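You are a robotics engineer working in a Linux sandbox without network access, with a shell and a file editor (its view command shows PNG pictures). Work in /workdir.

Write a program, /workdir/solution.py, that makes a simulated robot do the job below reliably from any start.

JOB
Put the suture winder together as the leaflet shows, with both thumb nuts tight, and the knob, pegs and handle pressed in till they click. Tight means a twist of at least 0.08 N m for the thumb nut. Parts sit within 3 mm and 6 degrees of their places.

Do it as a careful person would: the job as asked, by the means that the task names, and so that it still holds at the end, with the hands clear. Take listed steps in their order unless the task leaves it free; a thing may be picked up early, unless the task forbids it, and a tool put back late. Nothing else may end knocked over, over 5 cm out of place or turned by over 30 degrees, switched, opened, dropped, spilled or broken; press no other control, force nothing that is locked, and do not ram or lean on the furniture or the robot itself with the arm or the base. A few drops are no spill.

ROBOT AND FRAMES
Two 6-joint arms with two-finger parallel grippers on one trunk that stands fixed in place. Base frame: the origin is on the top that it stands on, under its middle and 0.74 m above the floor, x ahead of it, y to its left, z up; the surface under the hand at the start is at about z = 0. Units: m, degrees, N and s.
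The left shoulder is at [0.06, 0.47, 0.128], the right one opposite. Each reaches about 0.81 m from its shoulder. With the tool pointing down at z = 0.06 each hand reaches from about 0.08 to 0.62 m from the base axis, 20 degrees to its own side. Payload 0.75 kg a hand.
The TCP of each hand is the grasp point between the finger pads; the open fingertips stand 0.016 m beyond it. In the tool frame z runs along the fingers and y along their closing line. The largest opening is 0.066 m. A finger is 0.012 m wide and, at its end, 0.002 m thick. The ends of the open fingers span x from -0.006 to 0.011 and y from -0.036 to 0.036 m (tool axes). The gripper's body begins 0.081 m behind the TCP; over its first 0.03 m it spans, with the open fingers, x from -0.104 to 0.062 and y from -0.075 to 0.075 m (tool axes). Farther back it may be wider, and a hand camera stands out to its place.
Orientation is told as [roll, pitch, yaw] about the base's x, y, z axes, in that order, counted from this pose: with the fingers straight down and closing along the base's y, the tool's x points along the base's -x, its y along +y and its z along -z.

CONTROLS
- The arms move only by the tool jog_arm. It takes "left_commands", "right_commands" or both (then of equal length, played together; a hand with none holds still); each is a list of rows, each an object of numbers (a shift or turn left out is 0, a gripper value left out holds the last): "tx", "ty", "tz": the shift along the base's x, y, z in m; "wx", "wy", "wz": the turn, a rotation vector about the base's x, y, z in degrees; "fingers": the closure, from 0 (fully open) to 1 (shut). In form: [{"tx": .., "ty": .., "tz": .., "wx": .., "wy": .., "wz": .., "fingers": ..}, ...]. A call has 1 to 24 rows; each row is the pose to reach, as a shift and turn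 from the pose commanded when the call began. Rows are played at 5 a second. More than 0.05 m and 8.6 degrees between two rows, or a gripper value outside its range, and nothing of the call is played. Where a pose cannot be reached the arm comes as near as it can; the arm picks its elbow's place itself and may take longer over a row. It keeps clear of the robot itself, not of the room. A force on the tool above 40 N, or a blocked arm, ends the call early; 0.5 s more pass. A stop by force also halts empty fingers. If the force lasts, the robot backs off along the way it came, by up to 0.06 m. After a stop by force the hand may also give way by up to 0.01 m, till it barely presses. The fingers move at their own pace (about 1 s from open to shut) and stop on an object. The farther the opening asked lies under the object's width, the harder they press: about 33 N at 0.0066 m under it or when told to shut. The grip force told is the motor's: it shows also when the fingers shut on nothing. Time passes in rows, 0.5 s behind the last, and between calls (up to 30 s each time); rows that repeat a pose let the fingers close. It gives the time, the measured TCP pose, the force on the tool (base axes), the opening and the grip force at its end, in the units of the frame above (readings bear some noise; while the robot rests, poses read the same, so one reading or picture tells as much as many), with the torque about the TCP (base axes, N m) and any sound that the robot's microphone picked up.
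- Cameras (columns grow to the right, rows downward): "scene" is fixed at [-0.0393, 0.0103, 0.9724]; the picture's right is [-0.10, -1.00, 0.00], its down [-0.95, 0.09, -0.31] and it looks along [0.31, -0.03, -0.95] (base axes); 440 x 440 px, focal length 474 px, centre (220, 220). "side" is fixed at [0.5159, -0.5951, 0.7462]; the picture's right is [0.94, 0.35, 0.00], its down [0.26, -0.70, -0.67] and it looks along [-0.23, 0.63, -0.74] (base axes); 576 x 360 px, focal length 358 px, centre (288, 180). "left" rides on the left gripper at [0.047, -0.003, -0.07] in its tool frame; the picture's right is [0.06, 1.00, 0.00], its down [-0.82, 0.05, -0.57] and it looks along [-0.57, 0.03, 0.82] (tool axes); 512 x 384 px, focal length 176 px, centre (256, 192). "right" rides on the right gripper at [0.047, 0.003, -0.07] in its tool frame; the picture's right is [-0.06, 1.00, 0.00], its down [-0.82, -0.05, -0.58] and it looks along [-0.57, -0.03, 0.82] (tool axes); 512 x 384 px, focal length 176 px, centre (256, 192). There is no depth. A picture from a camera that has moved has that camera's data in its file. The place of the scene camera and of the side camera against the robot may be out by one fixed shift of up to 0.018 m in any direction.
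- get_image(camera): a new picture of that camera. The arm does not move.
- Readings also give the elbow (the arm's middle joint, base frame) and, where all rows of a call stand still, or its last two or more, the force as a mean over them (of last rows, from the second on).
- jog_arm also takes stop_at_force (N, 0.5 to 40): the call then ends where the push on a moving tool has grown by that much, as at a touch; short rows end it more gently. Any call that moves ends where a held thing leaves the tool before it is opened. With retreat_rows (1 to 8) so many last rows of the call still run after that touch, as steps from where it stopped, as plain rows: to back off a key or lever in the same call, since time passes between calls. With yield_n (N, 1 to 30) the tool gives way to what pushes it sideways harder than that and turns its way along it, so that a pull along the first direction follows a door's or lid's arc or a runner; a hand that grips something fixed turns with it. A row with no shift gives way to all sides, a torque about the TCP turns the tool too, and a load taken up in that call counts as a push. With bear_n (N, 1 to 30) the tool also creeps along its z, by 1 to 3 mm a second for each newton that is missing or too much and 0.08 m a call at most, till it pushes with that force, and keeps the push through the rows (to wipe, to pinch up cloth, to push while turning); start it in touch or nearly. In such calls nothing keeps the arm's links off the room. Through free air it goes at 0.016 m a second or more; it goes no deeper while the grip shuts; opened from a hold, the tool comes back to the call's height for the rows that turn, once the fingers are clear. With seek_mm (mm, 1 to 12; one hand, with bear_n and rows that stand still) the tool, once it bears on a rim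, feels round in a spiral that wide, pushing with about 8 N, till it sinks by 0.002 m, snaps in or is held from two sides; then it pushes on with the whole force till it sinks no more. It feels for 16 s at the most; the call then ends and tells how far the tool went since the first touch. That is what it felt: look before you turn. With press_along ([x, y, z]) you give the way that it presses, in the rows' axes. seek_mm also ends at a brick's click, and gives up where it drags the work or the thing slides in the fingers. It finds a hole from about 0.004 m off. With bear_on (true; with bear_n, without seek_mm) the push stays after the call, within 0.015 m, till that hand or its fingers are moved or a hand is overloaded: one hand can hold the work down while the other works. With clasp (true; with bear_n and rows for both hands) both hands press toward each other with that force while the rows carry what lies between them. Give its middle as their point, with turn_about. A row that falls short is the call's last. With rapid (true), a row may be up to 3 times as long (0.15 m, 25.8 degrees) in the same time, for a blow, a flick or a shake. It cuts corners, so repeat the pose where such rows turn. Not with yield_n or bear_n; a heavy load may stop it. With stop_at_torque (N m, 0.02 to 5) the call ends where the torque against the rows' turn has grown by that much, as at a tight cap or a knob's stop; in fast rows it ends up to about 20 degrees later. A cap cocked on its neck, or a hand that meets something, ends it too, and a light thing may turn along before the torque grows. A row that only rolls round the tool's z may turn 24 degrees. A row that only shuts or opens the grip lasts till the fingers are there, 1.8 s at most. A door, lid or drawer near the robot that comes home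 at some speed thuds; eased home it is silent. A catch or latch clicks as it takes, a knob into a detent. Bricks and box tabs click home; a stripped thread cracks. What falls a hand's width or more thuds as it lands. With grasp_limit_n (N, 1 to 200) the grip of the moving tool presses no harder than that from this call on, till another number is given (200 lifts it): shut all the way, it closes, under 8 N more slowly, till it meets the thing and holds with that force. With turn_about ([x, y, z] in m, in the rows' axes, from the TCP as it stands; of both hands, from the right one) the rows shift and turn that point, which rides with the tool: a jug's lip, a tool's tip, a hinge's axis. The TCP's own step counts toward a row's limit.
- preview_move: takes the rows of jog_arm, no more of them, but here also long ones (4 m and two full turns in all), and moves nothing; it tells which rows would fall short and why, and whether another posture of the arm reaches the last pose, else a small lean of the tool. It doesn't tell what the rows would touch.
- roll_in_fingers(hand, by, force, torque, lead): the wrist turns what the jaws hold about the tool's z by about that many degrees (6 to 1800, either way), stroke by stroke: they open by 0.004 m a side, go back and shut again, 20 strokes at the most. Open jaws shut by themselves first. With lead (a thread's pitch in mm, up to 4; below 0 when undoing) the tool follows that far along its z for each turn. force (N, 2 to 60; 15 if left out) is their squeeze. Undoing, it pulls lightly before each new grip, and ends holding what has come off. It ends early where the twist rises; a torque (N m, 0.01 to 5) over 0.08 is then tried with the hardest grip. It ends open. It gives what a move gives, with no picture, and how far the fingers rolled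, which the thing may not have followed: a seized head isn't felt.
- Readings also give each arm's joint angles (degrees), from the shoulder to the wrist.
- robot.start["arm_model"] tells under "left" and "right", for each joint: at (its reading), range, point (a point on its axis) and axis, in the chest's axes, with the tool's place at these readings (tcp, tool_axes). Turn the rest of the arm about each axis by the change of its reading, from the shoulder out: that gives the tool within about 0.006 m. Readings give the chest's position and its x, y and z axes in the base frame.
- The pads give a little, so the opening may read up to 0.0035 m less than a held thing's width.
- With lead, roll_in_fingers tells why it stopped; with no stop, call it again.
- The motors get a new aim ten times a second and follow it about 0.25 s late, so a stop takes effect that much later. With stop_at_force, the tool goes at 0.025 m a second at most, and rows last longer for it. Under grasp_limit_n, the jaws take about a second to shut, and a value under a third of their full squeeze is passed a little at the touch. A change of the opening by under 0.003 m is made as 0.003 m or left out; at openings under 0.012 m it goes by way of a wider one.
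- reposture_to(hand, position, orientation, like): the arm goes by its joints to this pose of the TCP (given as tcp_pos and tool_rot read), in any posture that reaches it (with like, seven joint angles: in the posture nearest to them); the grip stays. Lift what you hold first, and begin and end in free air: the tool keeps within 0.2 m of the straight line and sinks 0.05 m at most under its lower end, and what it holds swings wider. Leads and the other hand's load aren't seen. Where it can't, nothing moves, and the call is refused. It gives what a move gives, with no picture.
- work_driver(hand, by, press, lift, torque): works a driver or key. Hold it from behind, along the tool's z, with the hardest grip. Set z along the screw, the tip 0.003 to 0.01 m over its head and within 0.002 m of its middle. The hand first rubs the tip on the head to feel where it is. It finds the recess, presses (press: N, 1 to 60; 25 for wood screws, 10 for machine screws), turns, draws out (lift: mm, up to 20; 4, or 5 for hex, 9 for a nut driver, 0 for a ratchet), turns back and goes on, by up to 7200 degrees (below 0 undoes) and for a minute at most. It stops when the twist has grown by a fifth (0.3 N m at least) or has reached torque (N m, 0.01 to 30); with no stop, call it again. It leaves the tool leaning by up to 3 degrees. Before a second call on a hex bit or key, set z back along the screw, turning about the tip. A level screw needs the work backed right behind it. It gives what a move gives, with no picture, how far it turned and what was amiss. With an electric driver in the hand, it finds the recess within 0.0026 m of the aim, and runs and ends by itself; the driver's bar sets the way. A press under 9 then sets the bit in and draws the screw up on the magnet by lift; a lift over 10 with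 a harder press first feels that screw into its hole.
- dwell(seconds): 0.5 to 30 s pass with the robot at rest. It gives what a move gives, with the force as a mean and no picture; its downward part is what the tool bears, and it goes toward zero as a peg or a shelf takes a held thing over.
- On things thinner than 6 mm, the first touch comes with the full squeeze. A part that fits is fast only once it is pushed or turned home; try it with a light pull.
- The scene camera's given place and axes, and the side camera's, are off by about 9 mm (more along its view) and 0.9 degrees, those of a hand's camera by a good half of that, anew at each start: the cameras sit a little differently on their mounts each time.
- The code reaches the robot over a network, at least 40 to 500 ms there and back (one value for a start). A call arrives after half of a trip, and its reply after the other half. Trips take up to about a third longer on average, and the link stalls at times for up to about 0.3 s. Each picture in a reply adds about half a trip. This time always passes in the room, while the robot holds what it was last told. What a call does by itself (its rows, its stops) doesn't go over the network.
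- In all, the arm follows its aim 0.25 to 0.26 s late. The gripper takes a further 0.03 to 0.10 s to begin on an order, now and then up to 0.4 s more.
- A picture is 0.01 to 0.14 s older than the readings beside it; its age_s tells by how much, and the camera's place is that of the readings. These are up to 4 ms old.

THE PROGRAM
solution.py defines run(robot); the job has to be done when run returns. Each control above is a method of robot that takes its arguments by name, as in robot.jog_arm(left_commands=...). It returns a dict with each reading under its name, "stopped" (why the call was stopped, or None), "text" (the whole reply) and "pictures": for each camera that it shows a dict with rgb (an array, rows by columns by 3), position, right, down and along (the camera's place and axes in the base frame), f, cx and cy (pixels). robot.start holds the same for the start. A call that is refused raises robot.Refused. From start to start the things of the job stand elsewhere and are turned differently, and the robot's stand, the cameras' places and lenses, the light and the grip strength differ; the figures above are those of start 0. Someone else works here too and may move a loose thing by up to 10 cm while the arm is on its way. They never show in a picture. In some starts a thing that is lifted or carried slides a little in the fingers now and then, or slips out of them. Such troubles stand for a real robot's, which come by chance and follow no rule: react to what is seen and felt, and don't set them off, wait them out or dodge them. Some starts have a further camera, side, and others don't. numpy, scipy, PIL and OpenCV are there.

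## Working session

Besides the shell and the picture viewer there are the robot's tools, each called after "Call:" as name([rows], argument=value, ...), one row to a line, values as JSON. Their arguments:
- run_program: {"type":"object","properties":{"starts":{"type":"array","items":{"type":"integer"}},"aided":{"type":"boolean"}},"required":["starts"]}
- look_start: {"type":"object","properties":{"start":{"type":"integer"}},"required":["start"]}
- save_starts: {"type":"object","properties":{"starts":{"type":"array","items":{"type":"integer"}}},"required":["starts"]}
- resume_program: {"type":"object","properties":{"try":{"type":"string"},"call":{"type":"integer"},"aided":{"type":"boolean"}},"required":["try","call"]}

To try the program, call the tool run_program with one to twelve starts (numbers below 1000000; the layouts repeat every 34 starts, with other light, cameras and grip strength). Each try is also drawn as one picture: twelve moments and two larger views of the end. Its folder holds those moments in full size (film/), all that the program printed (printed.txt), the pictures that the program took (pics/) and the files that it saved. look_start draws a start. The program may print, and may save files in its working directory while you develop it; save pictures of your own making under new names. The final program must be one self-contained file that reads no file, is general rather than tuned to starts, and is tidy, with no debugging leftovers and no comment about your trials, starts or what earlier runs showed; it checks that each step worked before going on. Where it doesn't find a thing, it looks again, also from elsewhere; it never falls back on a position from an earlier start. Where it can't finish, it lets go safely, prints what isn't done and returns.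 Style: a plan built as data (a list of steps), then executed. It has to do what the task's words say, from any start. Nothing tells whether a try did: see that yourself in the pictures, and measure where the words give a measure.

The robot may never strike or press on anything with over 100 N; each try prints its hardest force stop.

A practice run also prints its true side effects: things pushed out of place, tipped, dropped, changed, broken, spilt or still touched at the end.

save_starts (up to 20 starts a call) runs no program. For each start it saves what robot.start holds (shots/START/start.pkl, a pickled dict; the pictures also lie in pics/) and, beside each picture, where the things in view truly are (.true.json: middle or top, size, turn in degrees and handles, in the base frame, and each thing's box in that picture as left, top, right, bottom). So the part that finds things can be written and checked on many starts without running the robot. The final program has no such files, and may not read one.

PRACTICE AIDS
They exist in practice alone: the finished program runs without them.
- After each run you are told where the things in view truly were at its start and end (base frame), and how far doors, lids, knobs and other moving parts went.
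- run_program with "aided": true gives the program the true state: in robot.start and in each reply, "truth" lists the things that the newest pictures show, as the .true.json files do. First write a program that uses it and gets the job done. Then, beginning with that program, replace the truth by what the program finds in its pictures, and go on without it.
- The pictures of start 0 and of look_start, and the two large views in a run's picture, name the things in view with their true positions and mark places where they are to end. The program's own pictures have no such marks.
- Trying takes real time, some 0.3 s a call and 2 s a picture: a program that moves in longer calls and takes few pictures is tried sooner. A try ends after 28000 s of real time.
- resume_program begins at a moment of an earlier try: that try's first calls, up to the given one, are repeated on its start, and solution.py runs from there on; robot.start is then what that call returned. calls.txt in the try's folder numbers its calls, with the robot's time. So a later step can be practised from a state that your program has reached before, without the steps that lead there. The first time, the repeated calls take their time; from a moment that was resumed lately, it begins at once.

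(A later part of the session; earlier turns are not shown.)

```bash
cd /workdir && cat src/j_skill.py
```

```text
# ---------------------------------------------------------------- taking and leaving parts

HOVER, ROOMY, TIGHT_SPOT = 0.012, (7 * MM, 0.045), (4 * MM, 0.024)
AT_REST = spread_of((1, 1, 0.3), (0.3, 0.3, 1.5))
IN_FINGERS = spread_of((0.7, 0.1, 0.7), (0.3, 1, 0.5))
PUSHED = spread_of((1.2, 0.1, 1.2), (0.3, 6, 0.5))
TOUCHED = spread_of((0.5, 0.1, 0.5), (0.3, 3, 0.5))


def nearest_turn(kind, frame, wanted):
    """Of the poses in which the part looks as at frame, the one that is turned least against `wanted`."""
    relative = frame[:3, :3].T @ wanted[:3, :3]
    angle = np.arctan2(relative[1, 0] - relative[0, 1], relative[0, 0] + relative[1, 1])
    step = 2 * np.pi / len(TURNS[kind]) if len(TURNS[kind]) < 3 else 1e-6
    return frame @ pose(rotation=rz(step * np.round(angle / step)))


class Hands:
    def __init__(self, world):
        self.world, self.things, self.arms, self.eyes = world, world.things, list(world.arms.values()), Eyes(world)

    def site(self, thing, frame, slack, away):
        obstacles = {arm: self.world.obstacles(arm, [thing], PARKED[arm.partner.hand]) for arm in self.arms}
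        return Site(thing.kind, frame, obstacles, slack, away)

    def glance(self, arm):
        """Takes a picture and checks how the part lies in the fingers; gives the landmarks seen in place too."""
        shot, landmarks = self.eyes.glance(arm)
        if arm.held:
            self.world.track(shot, arm.held, IN_FINGERS)
            log("   in hand", self.world.shares, difference(arm.held.local, self.planned) / U6, [t.name for t in landmarks])
        return shot, landmarks

    def reach(self, thing, stance, fitted=False):
        """Brings the open fingers from where they hover to round a part, looking twice on the way."""
        arm, grip = stance.arm, stance.grip
        for share in (0.35, 0):
            shot, landmarks = self.glance(arm)
            found = self.world.track(shot, thing, AT_REST)
            log("   reach", self.world.shares, [t.name for t in landmarks])
            if not arm.partner.held and LOOKS[thing.kind].twin < 360 and self.world.turn_round(shot, thing):
                raise Trouble(f"the {thing.name} lies the other way round")
            confirmed = thing.parent in landmarks if thing.kind == "peg" else thing.letdowns_at(thing.frame()) > 1
            if not (found or confirmed or (fitted and landmarks)):
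                raise Trouble(f"the {thing.name} isn't where it was seen")
            goal = nearest_turn(thing.kind, thing.frame(), stance.tool @ grip.hold) @ inverse(grip.hold)
            arm.slide(shifted(goal, share * stance.away), 0.01, 0.002 if share == 0 else np.inf)

    def close(self, thing, stance):
        arm = stance.arm
        arm.set_fingers(0)
        log("   closed", arm.opening / MM, arm.reply[arm.hand + "_finger_force"])
        if not -4 * MM < arm.opening - stance.grip.width < 1.5 * MM:
            raise Trouble(f"the fingers didn't shut squarely on the {thing.name}")

    def hold(self, thing, stance):
        """Shuts the fingers on a part, which goes with the hand from then on."""
        arm, grip = stance.arm, stance.grip
        self.close(thing, stance)
        local = inverse(arm.frame()) @ nearest_turn(thing.kind, thing.frame(), arm.frame() @ grip.hold)
        hold = shifted(grip.hold, (local[:3, 3] - grip.hold[:3, 3]) * [1, 0, 1])
        thing.put(arm, arm.frame() @ hold, spread_of((1, 0.3, 1), (1.2, 1.2, 1.2)))
        arm.held, arm.held_width = thing, grip.width
        self.planned = grip.hold  # dev

    def take(self, thing, stance, fitted=False):
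        self.world.bring(stance.arm, stance.hover(), stance.opening)
        self.reach(thing, stance, fitted)
        self.hold(thing, stance)

    def pick_up(self, thing, stance):
        nest = thing.parent
        self.take(thing, stance)
        stance.arm.slide(shifted(stance.arm.frame(), 0.035 * EZ), 0.008)
        if nest:
            nest.loosen(0.2 * ON_TABLE)
        self.glance(stance.arm)

    def stance_at(self, site, thing):
        """How the arm that holds a part can bring it to a site, as it now lies in the fingers."""
        arm = thing.parent
        if arm not in site.obstacles:
            return NO_STANCE
        return site.best(arm, Grip(thing.local, arm.held_width))

    def tool_for(self, thing, frame):
        return nearest_turn(thing.kind, frame, thing.frame()) @ inverse(thing.local)

    def back_off(self, arm):
        """Opens the fingers a little and draws them back."""
        if arm.held:
            arm.release()
        arm.set_fingers(min(arm.opening + 9 * MM, FULL_OPENING))
        tool = arm.frame()
        ways = [shifted(tool, length * way) for length in (0.04, 0.025) for way in (-tool[:3, 2], EZ)]
        arm.slide(next((goal for goal in ways if leeway(backward(arm.hand, goal)) > 0), ways[-1]), 0.01)

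    def perches(self, thing, tilt=None):
        """Sites on free parts of the table where a part can be left and taken anew; an upturned nut on its side."""
        points = np.vstack([other.points()[::7, :2] for other in self.world.known() if other is not thing])
        feet = np.array(list(SHOULDERS.values()))[:, :2]
        rim = ConvexHull(np.vstack([points, feet])).equations
        spots = np.mgrid[-0.2:0.6:0.015, -0.4:0.4:0.015].reshape(2, -1).T
        room = np.min([cKDTree(points).query(spots)[0], norm_of(spots) - 0.06, cdist(spots, feet).min(1) - 0.12,
                       -(spots @ rim[:, :2].T + rim[:, 2]).max(1) + 0.03], 0) - thing.shape.radius
        merit = np.where(room > 0.012, room.clip(0, 0.07) - 0.2 * cdist(spots, feet).max(1), -np.inf)
        lies = resting(thing.kind, 90 if tilt is None and thing.kind == "nut" and thing.frame()[2, 2] < -0.5 else tilt)
        lies = shifted(lies, -carry(lies, thing.shape.middle) * [1, 1, 0])
        obstacles = self.site(thing, lies, *ROOMY).obstacles
        for _ in range(10):
            if np.isinf(merit.max()):
                return
            spot = spots[merit.argmax()]
            merit[norm_of(spots - spot) < 0.08] = -np.inf
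            for spin in spins(30 if lies[2, 2] < 0.99 else 60 if thing.kind in KEY_HOLES else 360):
                yield Site(thing.kind, pose((*spot, 0)) @ spin @ lies, obstacles, 6 * MM, 0.04 * EZ)

    def put_down(self, thing, target=None, tilt=None):
        """Leaves the held part on the table, if need be so that it can be taken to a target from there.

        Where the hand can't set it down at the tilt asked for, another in which it rests will do, or the one in
        which it hangs from upright fingers.
        """
        cost, stance, lasts = np.inf, None, target.stances(GRIPS[thing.kind]) if target else []
        tilts = (tilt, *LOOKS[thing.kind].tilts, round(angle_between(thing.local[:3, 2], -EZ) / DEG))
        for tilt, gap in itertools.product(tilts, (0.0025, 0.006, 0.012)):
            for perch in self.perches(thing, tilt) if stance is None else ():
                there = self.stance_at(perch.raised(gap), thing)
                if there.cost < cost:
                    total = there.cost + (min(perch.match(lasts, cost - there.cost)[0], 50) if lasts else 0)
                    if total < cost:
                        cost, stance, frame, drop = total, there, perch.frame, gap - 0.0045
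        log("   put down", cost)
        if stance is None:
            raise Trouble(f"there is no place to put the {thing.name} down")
        arm = stance.arm
        self.world.bring(arm, stance.hover())
        self.glance(arm)
        tool = self.tool_for(thing, frame)
        arm.slide(shifted(tool, (drop + 0.01) * EZ), 0.01)
        arm.slide(shifted(tool, drop * EZ), 0.004, learn=False)
        frame = nearest_turn(thing.kind, frame, thing.frame())
        self.back_off(arm)
        thing.put(None, frame, ON_TABLE)
        thing.ends_known = target is not None

    def first_stance(self, thing, target):
        """How to take a part for a target, and whether it must be left on the table and taken anew on the way."""
        frames = [thing.frame()]
        if thing.reversible and frames[0][2, 2] < 0.5:
            frames.append(thing.end_for_end(frames[0]))
        best, lasts = (np.inf, None, False, None), target.stances(GRIPS[thing.kind])
        onward = functools.cache(lambda: sorted(((perch.match(lasts)[0] + 2.5, perch) for perch in self.perches(thing)),
                                                key=lambda entry: entry[0]))
        for (handicap, room), frame in itertools.product(((0, ROOMY), (1.5, TIGHT_SPOT)), frames):
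            source = self.site(thing, frame, *room)
            cost, first, _ = source.match(lasts, best[0] - handicap)
            if first:
                best = (cost + handicap, first, False, frame)
            if best[0] > handicap + 3.5:
                firsts = source.stances(GRIPS[thing.kind] + SPARE_GRIPS[thing.kind] * bool(handicap))
                for further, perch in onward():
                    cost, _, first = perch.match(firsts, best[0] - handicap - further if further < np.inf else 0)
                    if first:
                        best = (cost + handicap + further, first, True, frame)
        _, first, detour, frame = best
        log("   plan", best[0], first and first.arm.hand, "detour" * detour)
        if first is None:
            raise Trouble(f"no hand can take the {thing.name} from where it lies to its place")
        if frame is not frames[0]:
            thing.put(thing.parent, frame, AT_REST)
        return first, detour

    def fetch(self, thing, target):
        """Takes a part and gives the stance in which it comes to the target."""
        for _ in range(4):
            detour = False
            if not isinstance(thing.parent, Arm):
                thing.letdowns.append(thing.middle())
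                first, detour = self.first_stance(thing, target)
                self.pick_up(thing, first)
                thing.letdowns.clear()
            last = self.stance_at(target, thing)
            if not detour and last.cost < 12:
                return last
            self.put_down(thing, target)
            self.eyes.locate(thing)
        raise Trouble(f"no hand can bring the {thing.name} to its place")


# ---------------------------------------------------------------- fitting parts

@dataclass(frozen=True, eq=False)
class Seat:
    """Where a part belongs, in the axes of the thing that takes it; its way there from the first touch; and how
    much of that way is left when it has slid as far as it goes without force."""
    host: str
    frame: np.ndarray
    stroke: np.ndarray
    left: float


def seat(host, place, stroke, left=0.0, rotation=np.eye(3)):
    return Seat(host, at_mm(*place, rotation), np.array(stroke) * MM, left * MM)


SEATS = {
    "reel": seat("base", (CHEEKS[0] - 10.5, CHEEKS[1], 60), (0, 0, -65), 1, ry(90 * DEG)),
    "axle": seat("base", (CHEEKS[0] - CHEEK_FACE + 53, *CHEEKS[1:]), (53, 0, 0), 0, ry(-90 * DEG)),
    "knob": seat("base", (CHEEKS[0] + CHEEK_FACE + 0.9, *CHEEKS[1:]), (-15, 0, 0), 2.5, ry(90 * DEG)),
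    "roller": seat("base", (*POST, 52), (0, 0, -26), 1),
    "winding wheel": seat("base", (*STUDS[0], 18), (0, 0, -39.7), 1),
    "crank wheel": seat("base", (*STUDS[1], 18), (0, 0, -39.7), 1),
    "first nut": seat("base", (*STUDS[0], 46.7), (0, 0, -11), 6),
    "second nut": seat("base", (*STUDS[1], 46.7), (0, 0, -11), 6),
    "handle": seat("crank wheel", (HANDLE_CIRCLE, 0, 3), (0, 0, -10), 2.5),
    "first peg": seat("winding wheel", (PEG_CIRCLE, 0, 3), (0, 0, -10), 3.5),
    "second peg": seat("winding wheel", (-PEG_CIRCLE, 0, 3), (0, 0, -10), 3.5),
}
TRIES = 7
PECKS = np.mgrid[-5:5.1:0.5, -5:5.1:0.5, 0:1].reshape(3, -1).T * MM
PITCH, TIGHT = 1 * MM, 0.125


class Fitter(Hands):
    def __init__(self, world):
        super().__init__(world)
        self.alarms = 0
        for name, place in SEATS.items():
            self.things[name].seat = place

    def home(self, thing):
        """A part's place and its stroke, in the robot's axes."""
        host = self.things[thing.seat.host].frame()
        return host @ thing.seat.frame, host[:3, :3] @ thing.seat.stroke

    def home_site(self, thing):
        frame, stroke = self.home(thing)
        return self.site(thing, frame, 2.5 * MM, -stroke - HOVER * unit(stroke))

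    def progress(self, thing):
        """How far a part is short of its place along the stroke, and how far its leading end is off to the side."""
        frame, stroke = self.home(thing)
        off = frame[:3, 3] - thing.frame()[:3, 3]
        short = off @ unit(stroke)
        return short, norm(off - short * unit(stroke))

    def engaged(self, thing):
        (frame, stroke), (short, aside) = self.home(thing), self.progress(thing)
        lean = angle_between(frame[:3, 2], thing.frame()[:3, 2])
        aside /= 2 if isinstance(thing.parent, Arm) else 1
        return -0.006 < short < norm(stroke) - 0.002 and aside < 0.0045 and min(lean, np.pi - lean) < 12 * DEG

    def seated(self, thing):
        frame, seat = self.home(thing)[0], thing.seat
        twist = norm(difference(nearest_turn(thing.kind, frame, thing.frame()), thing.frame())[3:])
        log("   seated?", np.array(self.progress(thing)) / MM, twist / DEG)
        return (self.engaged(thing) and self.progress(thing)[0] < seat.left + 0.0045
                and (thing.kind not in KEY_HOLES or twist < 5 * DEG))

    def fix(self, thing):
        """Takes a part to be in its place for good."""
        frame = self.home(thing)[0]
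        if thing.kind in KEY_HOLES:
            frame = pose(frame[:3, 3], rz(heading(thing.frame()[:3, 0])))
        thing.put(self.things[thing.seat.host], frame, spread_of(0.3, (0.2, 0.2, 2)))

    def clicks(self):
        return sum(arm.clicks for arm in self.arms)

    def line_up(self, thing, offset=0.0):
        """Brings the held part before its stroke unless it is on its way; gives the tool's pose at the stroke's end.

        The base may be hard to make out from there, so it is only taken to have moved twice for each part.
        """
        arm, host = thing.parent, self.things[thing.seat.host]
        if self.engaged(thing):
            return shifted(arm.frame(), self.progress(thing)[0] * unit(self.home(thing)[1]))
        for gap in (0.007, 0.002):
            shot, landmarks = self.glance(arm)
            seen = host.kind in KEY_HOLES and self.world.track(shot, host, spread_of(0.1, (0.05, 0.05, 2)))
            if self.alarms < 2 and not (seen or self.things["base"] in landmarks) and "base" in self.eyes.moved(shot):
                self.alarms += 1
                raise Trouble("the base isn't where it was seen")
            frame, stroke = self.home(thing)
            last_tool = shifted(self.tool_for(thing, frame), offset)
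            arm.slide(shifted(last_tool, -stroke - gap * unit(stroke)), 0.005, 0.0015 if gap < 0.005 else np.inf)
        return last_tool

    def feed(self, thing, last_tool, rim=np.inf):
        """Slides the held part along its stroke as far as it goes without force; False if it sticks before.
< truncated lines 294-368 >
...dle(), {arm: arm.still() for arm in self.arms}

        def aims_for(force, _):
            return {one: rests[one] + one.give(force if one is arm else -force, point) for one in self.arms}
        return self.push_until_click(thing, aims_for, 0.012)

    def click_in(self, thing, target):
        """Presses a pin into its hole in a wheel; whether it clicks.

        Where it lands beside the hole, the touch tells how far it stands out of the fingers; it is lifted and set
        down where the hole is then most likely to be. If it jams in the hole, it is let go and taken anew.
        """
        heard, steer, stroke = self.clicks(), np.zeros(3), norm(thing.seat.stroke)
        chances = np.exp(-0.5 * (norm_of(PECKS) / 0.002) ** 2)
        for _ in range(14):
            arm, aim = thing.parent, PECKS[chances.argmax()] * (not self.engaged(thing))
            log("   peck", aim / MM, steer / MM)
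            deep = self.feed(thing, self.line_up(thing, aim + steer), stroke - 0.002)
            if self.clicks() > heard or (deep and self.press(thing)):
                thing.put(arm, shifted(thing.frame(), -aim), IN_FINGERS)
                return True
            if deep:
                self.back_off(arm)
                thing.put(None, shifted(self.home(thing)[0], thing.seat.left * EZ), 0.2 * AT_REST)
                self.grasp_engaged(thing, target)
                continue
            landed = (thing.frame() - self.home(thing)[0])[:3, 3]
            thing.put(arm, shifted(thing.frame(), (stroke - landed[2]) * EZ), TOUCHED)
            arm.slide(shifted(arm.frame(), 0.009 * EZ), 0.005, learn=False)
            chances *= 1 - 0.85 * np.exp(-(norm_of((PECKS - landed)[:, :2]) / 0.0015) ** 2)
            steer = (steer + 0.4 * (aim - landed) * [1, 1, 0]).clip(-0.0015, 0.0015)
        return False

    def square_up(self, thing):
        """Turns a wheel to stand as the leaflet shows it, by the held pin that is pressed into it."""
        arm, wheel = thing.parent, self.things[thing.seat.host]
        wanted = nearest_turn(wheel.kind, self.home(wheel)[0], wheel.frame())
        self.glance(arm)
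        angle = wrap(heading(thing.seat.frame[:3, 3]) - heading(carry(inverse(wanted), thing.frame()[:3, 3])))
        log("   square up", angle / DEG)
        if abs(angle) > 1.5 * DEG:
            swings = wanted @ pose(rotation=rz(np.linspace(0, angle, 6)[1:])) @ inverse(wanted)
            arm.follow(backward(arm.hand, swings @ arm.frame()), 0.003, learn=False)
        wheel.put(wheel.parent, wanted, spread_of(0.3, (0.2, 0.2, 3)))

    def bracing(self, thing, backed):
        """The stance in which one hand backs a part, and the site at which the other presses the thing onto it."""
        heads = self.site(backed, backed.frame(), 4 * MM, 0.035).stances(GRIPS[backed.kind])
        source, options = self.site(thing, thing.frame(), *ROOMY), []
        for arm in self.arms:
            for back in [back for back in heads if back.arm is arm.partner][:5]:
                target = self.home_site(thing)
                target.obstacles = {arm: self.world.obstacles(arm, [thing], backward(back.arm.hand, back.tool))}
                if lasts := target.stances(GRIPS[thing.kind]):
                    direct = self.stance_at(target, thing).cost if thing.parent in self.arms else source.match(lasts)[0]
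                    options.append((back.cost + min(lasts[0].cost + 4, direct), back, target))
        cost, back, target = min(options, key=lambda option: option[0], default=(np.inf, None, None))
        log("   bracing", cost, back and back.arm.hand)
        if cost == np.inf:
            raise Trouble(f"the hands can't get at both ends of the {backed.name}")
        return back, target

    def grasp_engaged(self, thing, target):
        """Takes hold of a part that is already on its way in."""
        lasts = Site(thing.kind, target.frame, target.obstacles, 2.5 * MM, 0.0).stances(GRIPS[thing.kind])
        first = Site(thing.kind, thing.frame(), target.obstacles, 4 * MM, 0.03).match(lasts)[1]
        if first is None:
            raise Trouble(f"no hand can get at the {thing.name}")
        self.take(thing, first, fitted=True)

    def attempt(self, thing, clicks, backed):
        back, target = self.bracing(thing, backed) if backed else (None, self.home_site(thing))
        if self.engaged(thing) and not isinstance(thing.parent, Arm):
            self.grasp_engaged(thing, target)
        else:
            stance = self.fetch(thing, target)
            self.world.bring(stance.arm, stance.hover())
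        if back:
            self.world.travel(back.arm, back.hover(), back.opening)
            self.reach(backed, back, fitted=True)
            self.close(backed, back)
        if thing.seat.host in KEY_HOLES:
            clicked = self.click_in(thing, target)
        else:
            heard = self.clicks()
            self.slide_in(thing)
            clicked = clicks and (self.clicks() > heard or self.clamp(thing))
        if clicks and not clicked:
            raise Trouble(f"the {thing.name} doesn't click")
        arm = thing.parent
        if thing.seat.host in KEY_HOLES:
            self.square_up(thing)
        if thing.kind in KEY_HOLES:
            self.glance(arm)
            turned = nearest_turn(thing.kind, self.home(thing)[0], thing.frame())
            arm.slide(pose(thing.frame()[:3, 3], turned[:3, :3]) @ inverse(thing.local), learn=False)
        self.back_off(arm)
        if back:
            self.back_off(back.arm)
        return self.world.track(self.glance(arm)[0], thing, AT_REST)

    def recover(self, thing, clicked):
        """Gets the hands clear after a mishap; a part that is still held stays in the hand unless it has clicked."""
        for arm in self.arms:
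            if arm.held and clicked:
                self.back_off(arm)
            elif arm.held and self.progress(thing)[1] < 0.02:
                stroke = self.home(thing)[1]
                out = norm(stroke) + HOVER - self.progress(thing)[0]
                arm.slide(shifted(arm.frame(), -max(out, 0.002) * unit(stroke)), 0.005, learn=False)
            elif not arm.held and arm.frame()[2, 3] < 0.17:
                self.back_off(arm)

    def excuse(self, thing, trouble, clicked=False):
        """Tells of a mishap and gets clear of it."""
        print(f"Mishap with the {thing.name}: {trouble}.")
        try:
            self.recover(thing, clicked)
        except Trouble as further:
            print(f"And then: {further}.")

    def mount(self, name, clicks=False, backed=None):
        """Puts a part in its place, trying again after mishaps; every other time with a new grip."""
        thing, heard, seen, self.alarms = self.things[name], self.clicks(), False, 0
        for number in range(TRIES):
            try:
                if isinstance(thing.parent, Arm) and number % 2 == 0 and thing.kind != "peg":
                    self.put_down(thing)
                    self.eyes.locate(self.things["base"])
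                clicked = clicks and self.clicks() > heard
                if not clicked and thing.seat.host in KEY_HOLES:
                    self.eyes.find_holes(self.things[thing.seat.host])
                if not (seen or clicked or isinstance(thing.parent, Arm)):
                    frame, stroke = self.home(thing)
                    self.eyes.locate(thing, [shifted(frame, -share * stroke) for share in (0.1, 0.55)] * bool(number))
                if clicked or (not clicks and not isinstance(thing.parent, Arm) and self.seated(thing)):
                    return self.fix(thing)
                seen = self.attempt(thing, clicks, self.things.get(backed)) and self.seated(thing)
            except Trouble as trouble:
                self.excuse(thing, trouble, clicks and self.clicks() > heard)
                seen = False
        raise Trouble(f"the {name} won't go into its place")

    def straighten(self, name, by):
        """Looks how a wheel is turned now that its pins are in; while it is askew, turns it by one of them."""
        wheel, pin = self.things[name], self.things[by]
        for allowed in (2.5, 3, 3.5, 4, 5):
            self.eyes.find_pins(wheel)
            wanted = nearest_turn(wheel.kind, self.home(wheel)[0], wheel.frame())
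            log("   askew", difference(wheel.frame(), wanted)[5] / DEG, true_turn(self.world, wheel))
            if abs(difference(wheel.frame(), wanted)[5]) < allowed * DEG:
                return
            try:
                self.grasp_engaged(pin, self.home_site(pin))
                self.square_up(pin)
                self.back_off(pin.parent)
            except Trouble as trouble:
                self.excuse(pin, trouble, clicked=True)
            self.fix(pin)
        raise Trouble(f"the {name} won't stand straight")

    def screwing(self, nut):
        """A stance over a nut, as upright as can be, and the span through which the last joint can turn there."""
        site, options = self.site(nut, nut.frame(), 5 * MM, 0.025), []
        rolls = np.linspace(LOWEST[5], HIGHEST[5], 85)[2:-5]
        for arm, (tilt, grip) in itertools.product(self.arms, SCREWING.items()):
            if (stance := site.best(arm, grip)).cost < np.inf:
                posture = backward(arm.hand, stance.tool)
                balls = arm_balls(arm.hand, np.c_[np.tile(posture[:5], (len(rolls), 1)), rolls], BODY_BALLS)
                free = (site.obstacles[arm].gaps(*balls) > 6 * MM) & (abs(tilt * np.sin(rolls - posture[5])) < 4.5)
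                span = max((list(run) for fits, run in itertools.groupby(range(len(rolls)), free.__getitem__) if fits),
                           key=len, default=[0])
                if len(span) > 6:
                    options.append((stance.cost + 16 / len(span) + abs(tilt) / 8, stance, *rolls[span][[0, -1]]))
        if not options:
            raise Trouble(f"no hand has room to turn the {nut.name}")
        _, stance, first, last = min(options, key=lambda option: option[0])
        log("   screwing", stance and stance.arm.hand, first / DEG, last / DEG, np.arccos(-stance.tool[2, 2]) / DEG)
        return stance, first, last

    def gauge(self, nut, arm):
        """Looks how high a nut is on its stud; if that can't be made out, takes it to be at the thread's start."""
        nut.put(self.things["base"], shifted(self.home(nut)[0], 0.003 * EZ), spread_of((0.3, 0.3, 4), 0.3))
        seen = self.world.measure(self.glance(arm)[0], nut)
        log("   gauge", seen, self.progress(nut)[0] / MM, tru(self.world, nut.name))
        return self.progress(nut)[0] if seen else nut.seat.left

    def round_nut(self, nut, stance, height):
        """Centres the open fingers on a nut that is some way up its stud."""
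        arm = stance.arm
        rotation = align(arm.frame()[:3, 2], stance.tool[:3, 2]) @ arm.frame()[:3, :3]
        middle = self.home(nut)[0][:3, 3] + (7.5 * MM + max(height, 0.001)) * EZ
        tool = pose(middle - rotation @ NUT_MIDDLE, rotation)
        if norm(difference(tool, arm.frame())[:3]) > 1.5 * MM:
            arm.slide(tool, 0.008, 1.5 * MM)

    def firm(self, arm):
        """Turns on by a few degrees; whether the twist holds at well over what is asked for."""
        twists = []
        for _ in range(5):
            arm.roll(2.5 * DEG)
            twists.append(arm.twist)
            log("   firm", twists[-1], (arm.aim - arm.joints)[5] / DEG, arm.force, arm.opening / MM)
            if sum(twist > TIGHT for twist in twists) == 2:
                return True
        return False

    def stroke(self, nut, stance, angle, step):
        """Turns a gripped nut by an angle, or till the twist rises; whether it is tight then."""
        arm, parts = stance.arm, int(np.ceil(angle / min(165 * DEG, 15 * step)))
        for _ in range(parts):
            stopped = arm.roll(angle / parts, step, stop_at_torque=0.08)
            if arm.opening < 0.8 * stance.grip.width:
                raise Trouble(f"the fingers slid off the {nut.name}")
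            if stopped or arm.twist > 0.8 * TIGHT:
                return self.firm(arm)
        return False

    def spin_down(self, nut, stance, first, last):
        """Turns a nut stroke by stroke; whether it gets tight by the time that it must be down."""
        arm = stance.arm
        height = self.gauge(nut, arm)
        while height > -0.003:
            arm.roll(first - arm.posture()[5])
            self.round_nut(nut, stance, height)
            self.close(nut, stance)
            tight = self.stroke(nut, stance, last - first, (20 if height > 0.0023 else 7) * DEG)
            height -= PITCH * max(arm.posture()[5] - first, 0.3 * (last - first)) / (2 * np.pi)
            log("   stroke", height / MM, tight)
            arm.set_fingers(stance.opening)
            if tight and height > 0.0025:
                raise Trouble(f"the {nut.name} jams before it is down")
            if tight:
                return True
        return False

    def restart(self, nut, stance):
        """Lifts a nut that has slid past the start of the thread and lowers it till it catches."""
        arm = stance.arm
        height = self.gauge(nut, arm)
        self.round_nut(nut, stance, height)
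        self.close(nut, stance)
        nut.put(arm, nut.frame(), IN_FINGERS)
        arm.held, arm.held_width = nut, stance.grip.width
        arm.slide(shifted(arm.frame(), (nut.seat.left + 0.002 - height) * EZ), 0.003, 0.0015, learn=False)
        self.slide_in(nut)
        arm.release()
        arm.set_fingers(stance.opening)

    def screw(self, nut):
        """Screws down a nut that sits on its stud; False if it turns without ever getting tight."""
        stance, first, last = self.screwing(nut)
        arm = stance.arm
        self.world.bring(arm, stance.hover(), stance.opening)
        self.round_nut(nut, stance, self.gauge(nut, arm) + 0.014)
        tight = self.spin_down(nut, stance, first, last)
        if not tight:
            self.restart(nut, stance)
            tight = self.spin_down(nut, stance, first, last)
        self.back_off(arm)
        return tight

    def tighten(self, name):
        """Screws a nut down till it is tight, trying again after mishaps.

        Its faces look alike, so if its thread doesn't catch, it is put on again the other way up.
        """
        nut = self.things[name]
        for number in range(5):
            try:
                if number:
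                    self.eyes.locate(self.things["base"])
                    self.mount(name)
                if self.screw(nut):
                    return self.fix(nut)
                print(f"Mishap with the {name}: its thread doesn't catch.")
                nut.put(None, nut.end_for_end(self.home(nut)[0]), AT_REST)
                nut.reversible = False
            except Trouble as trouble:
                self.excuse(nut, trouble)
        raise Trouble(f"the {name} won't get tight")
```

```bash
cd /workdir && sed -n 290,372p src/j_skill.py && cat src/h3_eyes.py && cat src/k_plan.py
```

```text
        return last_tool

    def feed(self, thing, last_tool, rim=np.inf):
        """Slides the held part along its stroke as far as it goes without force; False if it sticks before.

        While it is more than `rim` short of its place, it isn't urged on.
        """
        arm, way, left = thing.parent, unit(self.home(thing)[1]), thing.seat.left
        short, heard, stalls, steer = self.progress(thing)[0], self.clicks(), 0, np.zeros(3)
        while short > left - 0.002 and self.clicks() == heard:
            goal = max(short - 0.005, left - 0.004) - (0, 0.002, 0.001, 0.003)[stalls]
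            arm.slide(shifted(last_tool, steer - goal * way), 0.0025, learn=False)
            before, short = short, self.progress(thing)[0]
            state(self, thing, "   feed")
            stalls = 0 if before - short > 0.25 * (before - goal) else stalls + 1
            firm = stalls > 1 or (stalls and arm.force[2] > 9)
            if stalls > 3 or (firm and not left + 0.003 < short < rim):
                return short < left + 0.003
            astray = (last_tool @ thing.local - thing.frame())[:3, 3]
            steer = (0.7 * steer + 0.6 * (astray - way * (astray @ way))).clip(-0.002, 0.002)
        return True

    def seek(self, thing):
        """Lets the hand feel gently round for the hole and push on."""
        arm = thing.parent
        arm.act("jog_arm", bear_n=8, seek_mm=4, press_along=unit(self.home(thing)[1]).tolist(),
                **{arm.hand + "_commands": [{"tx": 0}] * 2})
        thing.loosen(PUSHED)
        state(self, thing, f"   seek {self.clicks()}")

    def slide_in(self, thing):
        """Slides the held part on its way; where it sticks, the hand feels for the hole."""
        arm, heard, last_tool = thing.parent, self.clicks(), self.line_up(thing)
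        for _ in range(2):
            if self.feed(thing, last_tool):
                return
            self.glance(arm)
            if self.progress(thing)[0] < thing.seat.left + 0.002:
                return
            self.seek(thing)
            self.glance(arm)
            if self.clicks() > heard:
                return
            if not self.engaged(thing):
                break
            last_tool = self.tool_for(thing, self.home(thing)[0])
        if not (self.engaged(thing) and self.feed(thing, last_tool)):
            raise Trouble(f"the {thing.name} sticks")

    def push_until_click(self, thing, aims_for, most_travel):
        """Pushes the held part ever harder, with the aims that a function gives for a force; whether it clicks."""
        heard, start = self.clicks(), self.progress(thing)[0]
        for force in range(4, 29, 4):
            goals = aims_for(force * unit(self.home(thing)[1]), start - self.progress(thing)[0])
            stopped = jog_together({arm: np.linspace(arm.aim, goal, 4)[[1, 2, 3, 3]] for arm, goal in goals.items()},
                                   pushing=True)
            state(self, thing, f"   press {force} {self.clicks()} {[round(norm(one.force)) for one in goals]}")
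            short, aside = self.progress(thing)
            astray = short < -0.005 or aside > 0.012 or start - short > most_travel
            if self.clicks() > heard or stopped or astray or norm(thing.parent.force) > 36:
                break
        jog_together({arm: np.linspace(arm.aim, arm.eased(), 3)[1:] for arm in goals})
        return self.clicks() > heard

    def press(self, thing):
        """Presses the held part on along its stroke; whether it clicks."""
        arm, tool, point = thing.parent, thing.parent.frame(), thing.middle()

        def aims_for(force, travel):
            ahead = shifted(tool, (min(travel, 0.004) + 0.0015) * unit(force))
            return {arm: arm.leaning(ahead, unit(force)) + arm.give(force, point)}
        return self.push_until_click(thing, aims_for, 0.0065)

    def clamp(self, thing):
        """Presses the held part against what the other hand holds; whether it clicks.

        No allowance is made for the joints' friction, since in a level push it would read as an overload.
        """
        arm, point, rests = thing.parent, thing.middle(), {arm: arm.still() for arm in self.arms}

        def aims_for(force, _):
            return {one: rests[one] + one.give(force if one is arm else -force, point) for one in self.arms}
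        return self.push_until_click(thing, aims_for, 0.012)


# ---------------------------------------------------------------- looking about

# Points on the left half of the table (x, y) and the way the camera faces there; the right arm mirrors them.
SWEEPS = (((0.52, 0.27, 0), (0.3, 0.27, 0), (0.08, 0.25, 0), (0.15, 0.02, -90), (0.42, 0.02, -90)),
          ((0.45, 0.42, 60), (0.3, 0.1, 180), (0.0, 0.2, -150), (-0.17, 0.3, -130), (-0.15, 0.1, -120)))
BASE_VIEWS = ((-90, 0), (0, 30), (170, 15), (60, 30))
SURVEY_RANGE, BASE_RANGE, CLOSE_RANGE = 0.42, 0.25, 0.16


class Eyes:
    def __init__(self, world):
        self.world, self.things, self.arms = world, world.things, list(world.arms.values())

    def view(self, arm, point, distance, facing=None, lean=15):
        """A list with the picture of a point from some distance; empty if the arm can't get there."""
        facing = None if facing is None else facing * SIDES[arm.hand] * DEG
        posture = self.world.viewpoint(arm, point, distance, facing, lean * DEG)
        if posture is None:
            return []
        try:
            self.world.bring(arm, posture, None if arm.held else FULL_OPENING)
        except Trouble as trouble:
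            print(f"Skipping a view: {trouble}.")
            return []
        return [self.world.shoot(arm)]

    def sweep(self, spots):
        return [shot for arm in self.arms for x, y, facing in spots
                for shot in self.view(arm, np.array([x, y * SIDES[arm.hand], 0]), SURVEY_RANGE, facing, 0)]

    def close_view(self, point, distance=CLOSE_RANGE, **options):
        for arm in sorted(self.arms, key=lambda arm: norm(point - SHOULDERS[arm.hand])):
            if shots := self.view(arm, point, distance, **options):
                return shots
        return []

    def search(self, shots, names):
        """Looks for things in some pictures; gives the names of those that aren't there."""
        finder = Finder(self.world, shots, [self.things[name] for name in names])
        return [name for name in names if not finder.find(self.things[name])]

    def look_round(self):
        """Finds the base, calibrates both arms on it, and finds everything else."""
        world, base = self.world, self.things["base"]
        for arm in self.arms:
            tool = arm.frame()
            outward = (tool[:3, 3] - SHOULDERS[arm.hand]) * [1, 1, 0]
            high = SHOULDERS[arm.hand] + min(norm(outward), 0.38) * unit(outward) + 0.21 * EZ
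            arm.take_aim(backward(arm.hand, pose(high, tool[:3, :3])))
        shots, sweeps = self.sweep(SWEEPS[0]), list(SWEEPS[1:])

        def insist(names):
            while (names := self.search(shots, names)) and sweeps:
                shots.extend(self.sweep(sweeps.pop()))
            return names

        if insist(["base"]):
            raise Trouble("the base is nowhere to be seen")
        Finder(world, shots, [base]).calibrate()
        insist(["leaflet"])
        shots += [shot for arm in self.arms for facing, lean in BASE_VIEWS
                  for shot in self.view(arm, base.middle(), BASE_RANGE, facing, lean)]
        if len(Finder(world, shots, [base]).calibrate()) < len(self.arms):
            raise Trouble("the hand cameras can't make out the base")
        for name in insist([name for name in THINGS if name != "base"]):
            print(f"The {name} hasn't been seen yet.")
        self.find_pegs()

    def find_pegs(self):
        """The pegs are thin and mirror what is round them, so their block gets a closer look."""
        block = self.things["block"]
        shots = [shot for facing in (-90, 0) * block.known
                 for shot in self.close_view(block.middle() + 0.03 * EZ, 0.19, facing=facing)]
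        for shot in shots:
            self.world.track(shot, block, 0.2 * ON_TABLE)
        pegs = [thing for thing in self.things.values() if thing.kind == "peg"]
        for peg in pegs:
            peg.known = peg.parent is block
        self.search(shots, [peg.name for peg in pegs])

    def glance(self, arm):
        """Takes a picture and checks the calibration on the landmarks in it; gives those that are in place too."""
        shot = self.world.shoot(arm)
        landmarks = [self.things[name] for name in LANDMARKS if self.things[name].known]
        return shot, [thing for thing in landmarks if self.world.track(shot, thing, 0 * ON_TABLE, ON_TABLE)]

    def moved(self, shot):
        """Names of the large things that fill a good part of a picture and don't lie on its edges."""
        names = []
        for thing in (self.things[name] for name in (*LANDMARKS, "leaflet") if self.things[name].known):
            found = self.world.outline_fit(shot, thing)
            if found.points > 80 and found.share < 0.3:
                names.append(thing.name)
        return names

    def find_holes(self, wheel):
        """Looks from two sides how a wheel on its stud is turned."""
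        shots = [shot for facing in (-90, 30) for shot in self.close_view(wheel.middle(), facing=facing, lean=0)]
        if any("base" in self.moved(shot) for shot in shots):
            self.locate(self.things["base"])
        elif shots:
            finder = Finder(self.world, shots, [wheel])
            frame = nearest_turn(wheel.kind, finder.keyed(wheel, wheel.frame(), finder.scans), wheel.frame())
            log("   holes", difference(frame, wheel.frame())[5] / DEG)
            wheel.put(wheel.parent, frame, spread_of(0.3, (0.2, 0.2, 4)))
            finder.refine(wheel, finder.scans)

    def find_pins(self, wheel):
        """Looks from three sides how a wheel on its stud is turned, by the edges of the pins that stand in it."""
        pins = [thing for thing in self.things.values() if thing.parent is wheel]
        turns, contrasts = pose(rotation=rz(np.radians(np.arange(-20, 20.1, 0.5)))), []
        wheel.put(wheel.parent, wheel.frame(), spread_of((0.6, 0.6, 0.3), (0.2, 0.2, 0)))
        for facing in (-90, 30, 150):
            for shot in self.close_view(wheel.middle(), facing=facing, lean=0):
                self.world.measure(shot, wheel.parent)
                if self.world.measure(shot, wheel):
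                    contrasts += [[edge_contrast(shot.picture, pin.shape, frame @ pin.local, 9.5 * MM)
                                   for frame in inverse(shot.frame()) @ wheel.frame() @ turns] for pin in pins]
        if not contrasts:
            raise Trouble(f"the {wheel.name} can't be made out")
        wheel.put(wheel.parent, wheel.frame() @ turns[np.sum(contrasts, 0).argmax()], spread_of(0.3, (0.2, 0.2, 1)))

    def look_at(self, thing):
        """A close picture of where a thing is believed to be, from another side each time."""
        facing, thing.looks = 110 * thing.looks if thing.looks else None, thing.looks + 1
        shots = self.close_view(thing.middle().clip(None, [1, 1, 0.07]), max(CLOSE_RANGE, 1.5 * thing.shape.radius),
                                facing=facing)
        for shot in shots:
            if names := self.moved(shot):
                self.search(shots, names)
        return shots

    def locate(self, thing, places=()):
        """Makes sure where a thing is: looks closely where it was, then round that spot, then all over."""
        def round_spot(distance, lean):
            spot = thing.middle() * [1, 1, 0]
            return [shot for facing in (-90, 90) * thing.known
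                    for shot in self.close_view(spot, distance, facing=facing, lean=lean)]

        wider = [functools.partial(round_spot, 0.25, 15), functools.partial(round_spot, 0.36, 0)]
        wider += [functools.partial(self.sweep, spots) for spots in SWEEPS]
        hosts, shots = [self.things[NESTS[thing.kind][0]]] if thing.kind in NESTS else [], []
        for _ in range(4):
            if thing.known:
                aimed, close = thing.middle(), self.look_at(thing)
                shots += close
                if close and Finder(self.world, close, [thing]).find(thing, places):
                    if norm(thing.middle() - aimed) < 0.05:
                        return
                    continue
            while wider:
                shots += wider.pop(0)()
                self.search(shots, [host.name for host in hosts])
                if Finder(self.world, shots, [thing]).find(thing, places):
                    break
            else:
                break
        thing.letdowns.clear()
        raise Trouble(f"the {thing.name} is nowhere to be seen")


# ---------------------------------------------------------------- the plan

# The leaflet's steps in order, then a check of the wheels: what is done, to which part, and how.
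PLAN = (
    ("mount", "reel", {}),
    ("mount", "axle", {}),
    ("mount", "knob", {"clicks": True, "backed": "axle"}),
    ("mount", "roller", {}),
    ("mount", "winding wheel", {}),
    ("mount", "crank wheel", {}),
    ("mount", "first nut", {}),
    ("tighten", "first nut", {}),
    ("mount", "second nut", {}),
    ("tighten", "second nut", {}),
    ("mount", "handle", {"clicks": True}),
    ("mount", "first peg", {"clicks": True}),
    ("mount", "second peg", {"clicks": True}),
    ("straighten", "winding wheel", {"by": "second peg"}),
    ("straighten", "crank wheel", {"by": "handle"}),
)


def let_go(fitter):
    """Sets down whatever is still held, a peg on its end, and takes both hands clear."""
    moves = [(arm, functools.partial(fitter.put_down, arm.held, tilt=0 if arm.held.kind == "peg" else None))
             for arm in fitter.arms if arm.held]
    moves += [(arm, functools.partial(fitter.world.park, arm)) for arm in fitter.arms]
    for arm, move in moves:
        try:
            move()
        except (Trouble, ValueError) as trouble:
            print(f"The {arm.hand} hand isn't clear: {trouble}.")


def run(robot):
    fitter, to_do = Fitter(World(robot)), list(PLAN)
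    try:
        fitter.eyes.look_round()
        while to_do:
            action, name, options = to_do[0]
            getattr(fitter, action)(name, **options)
            print(f"Done: {action} the {name}.")
            to_do.pop(0)
    except (Trouble, ValueError) as trouble:
        print(f"Giving up: {trouble}.")
        print("Not done: " + ", ".join(f"{action} the {name}" for action, name, _ in to_do) + ".")
    let_go(fitter)
```

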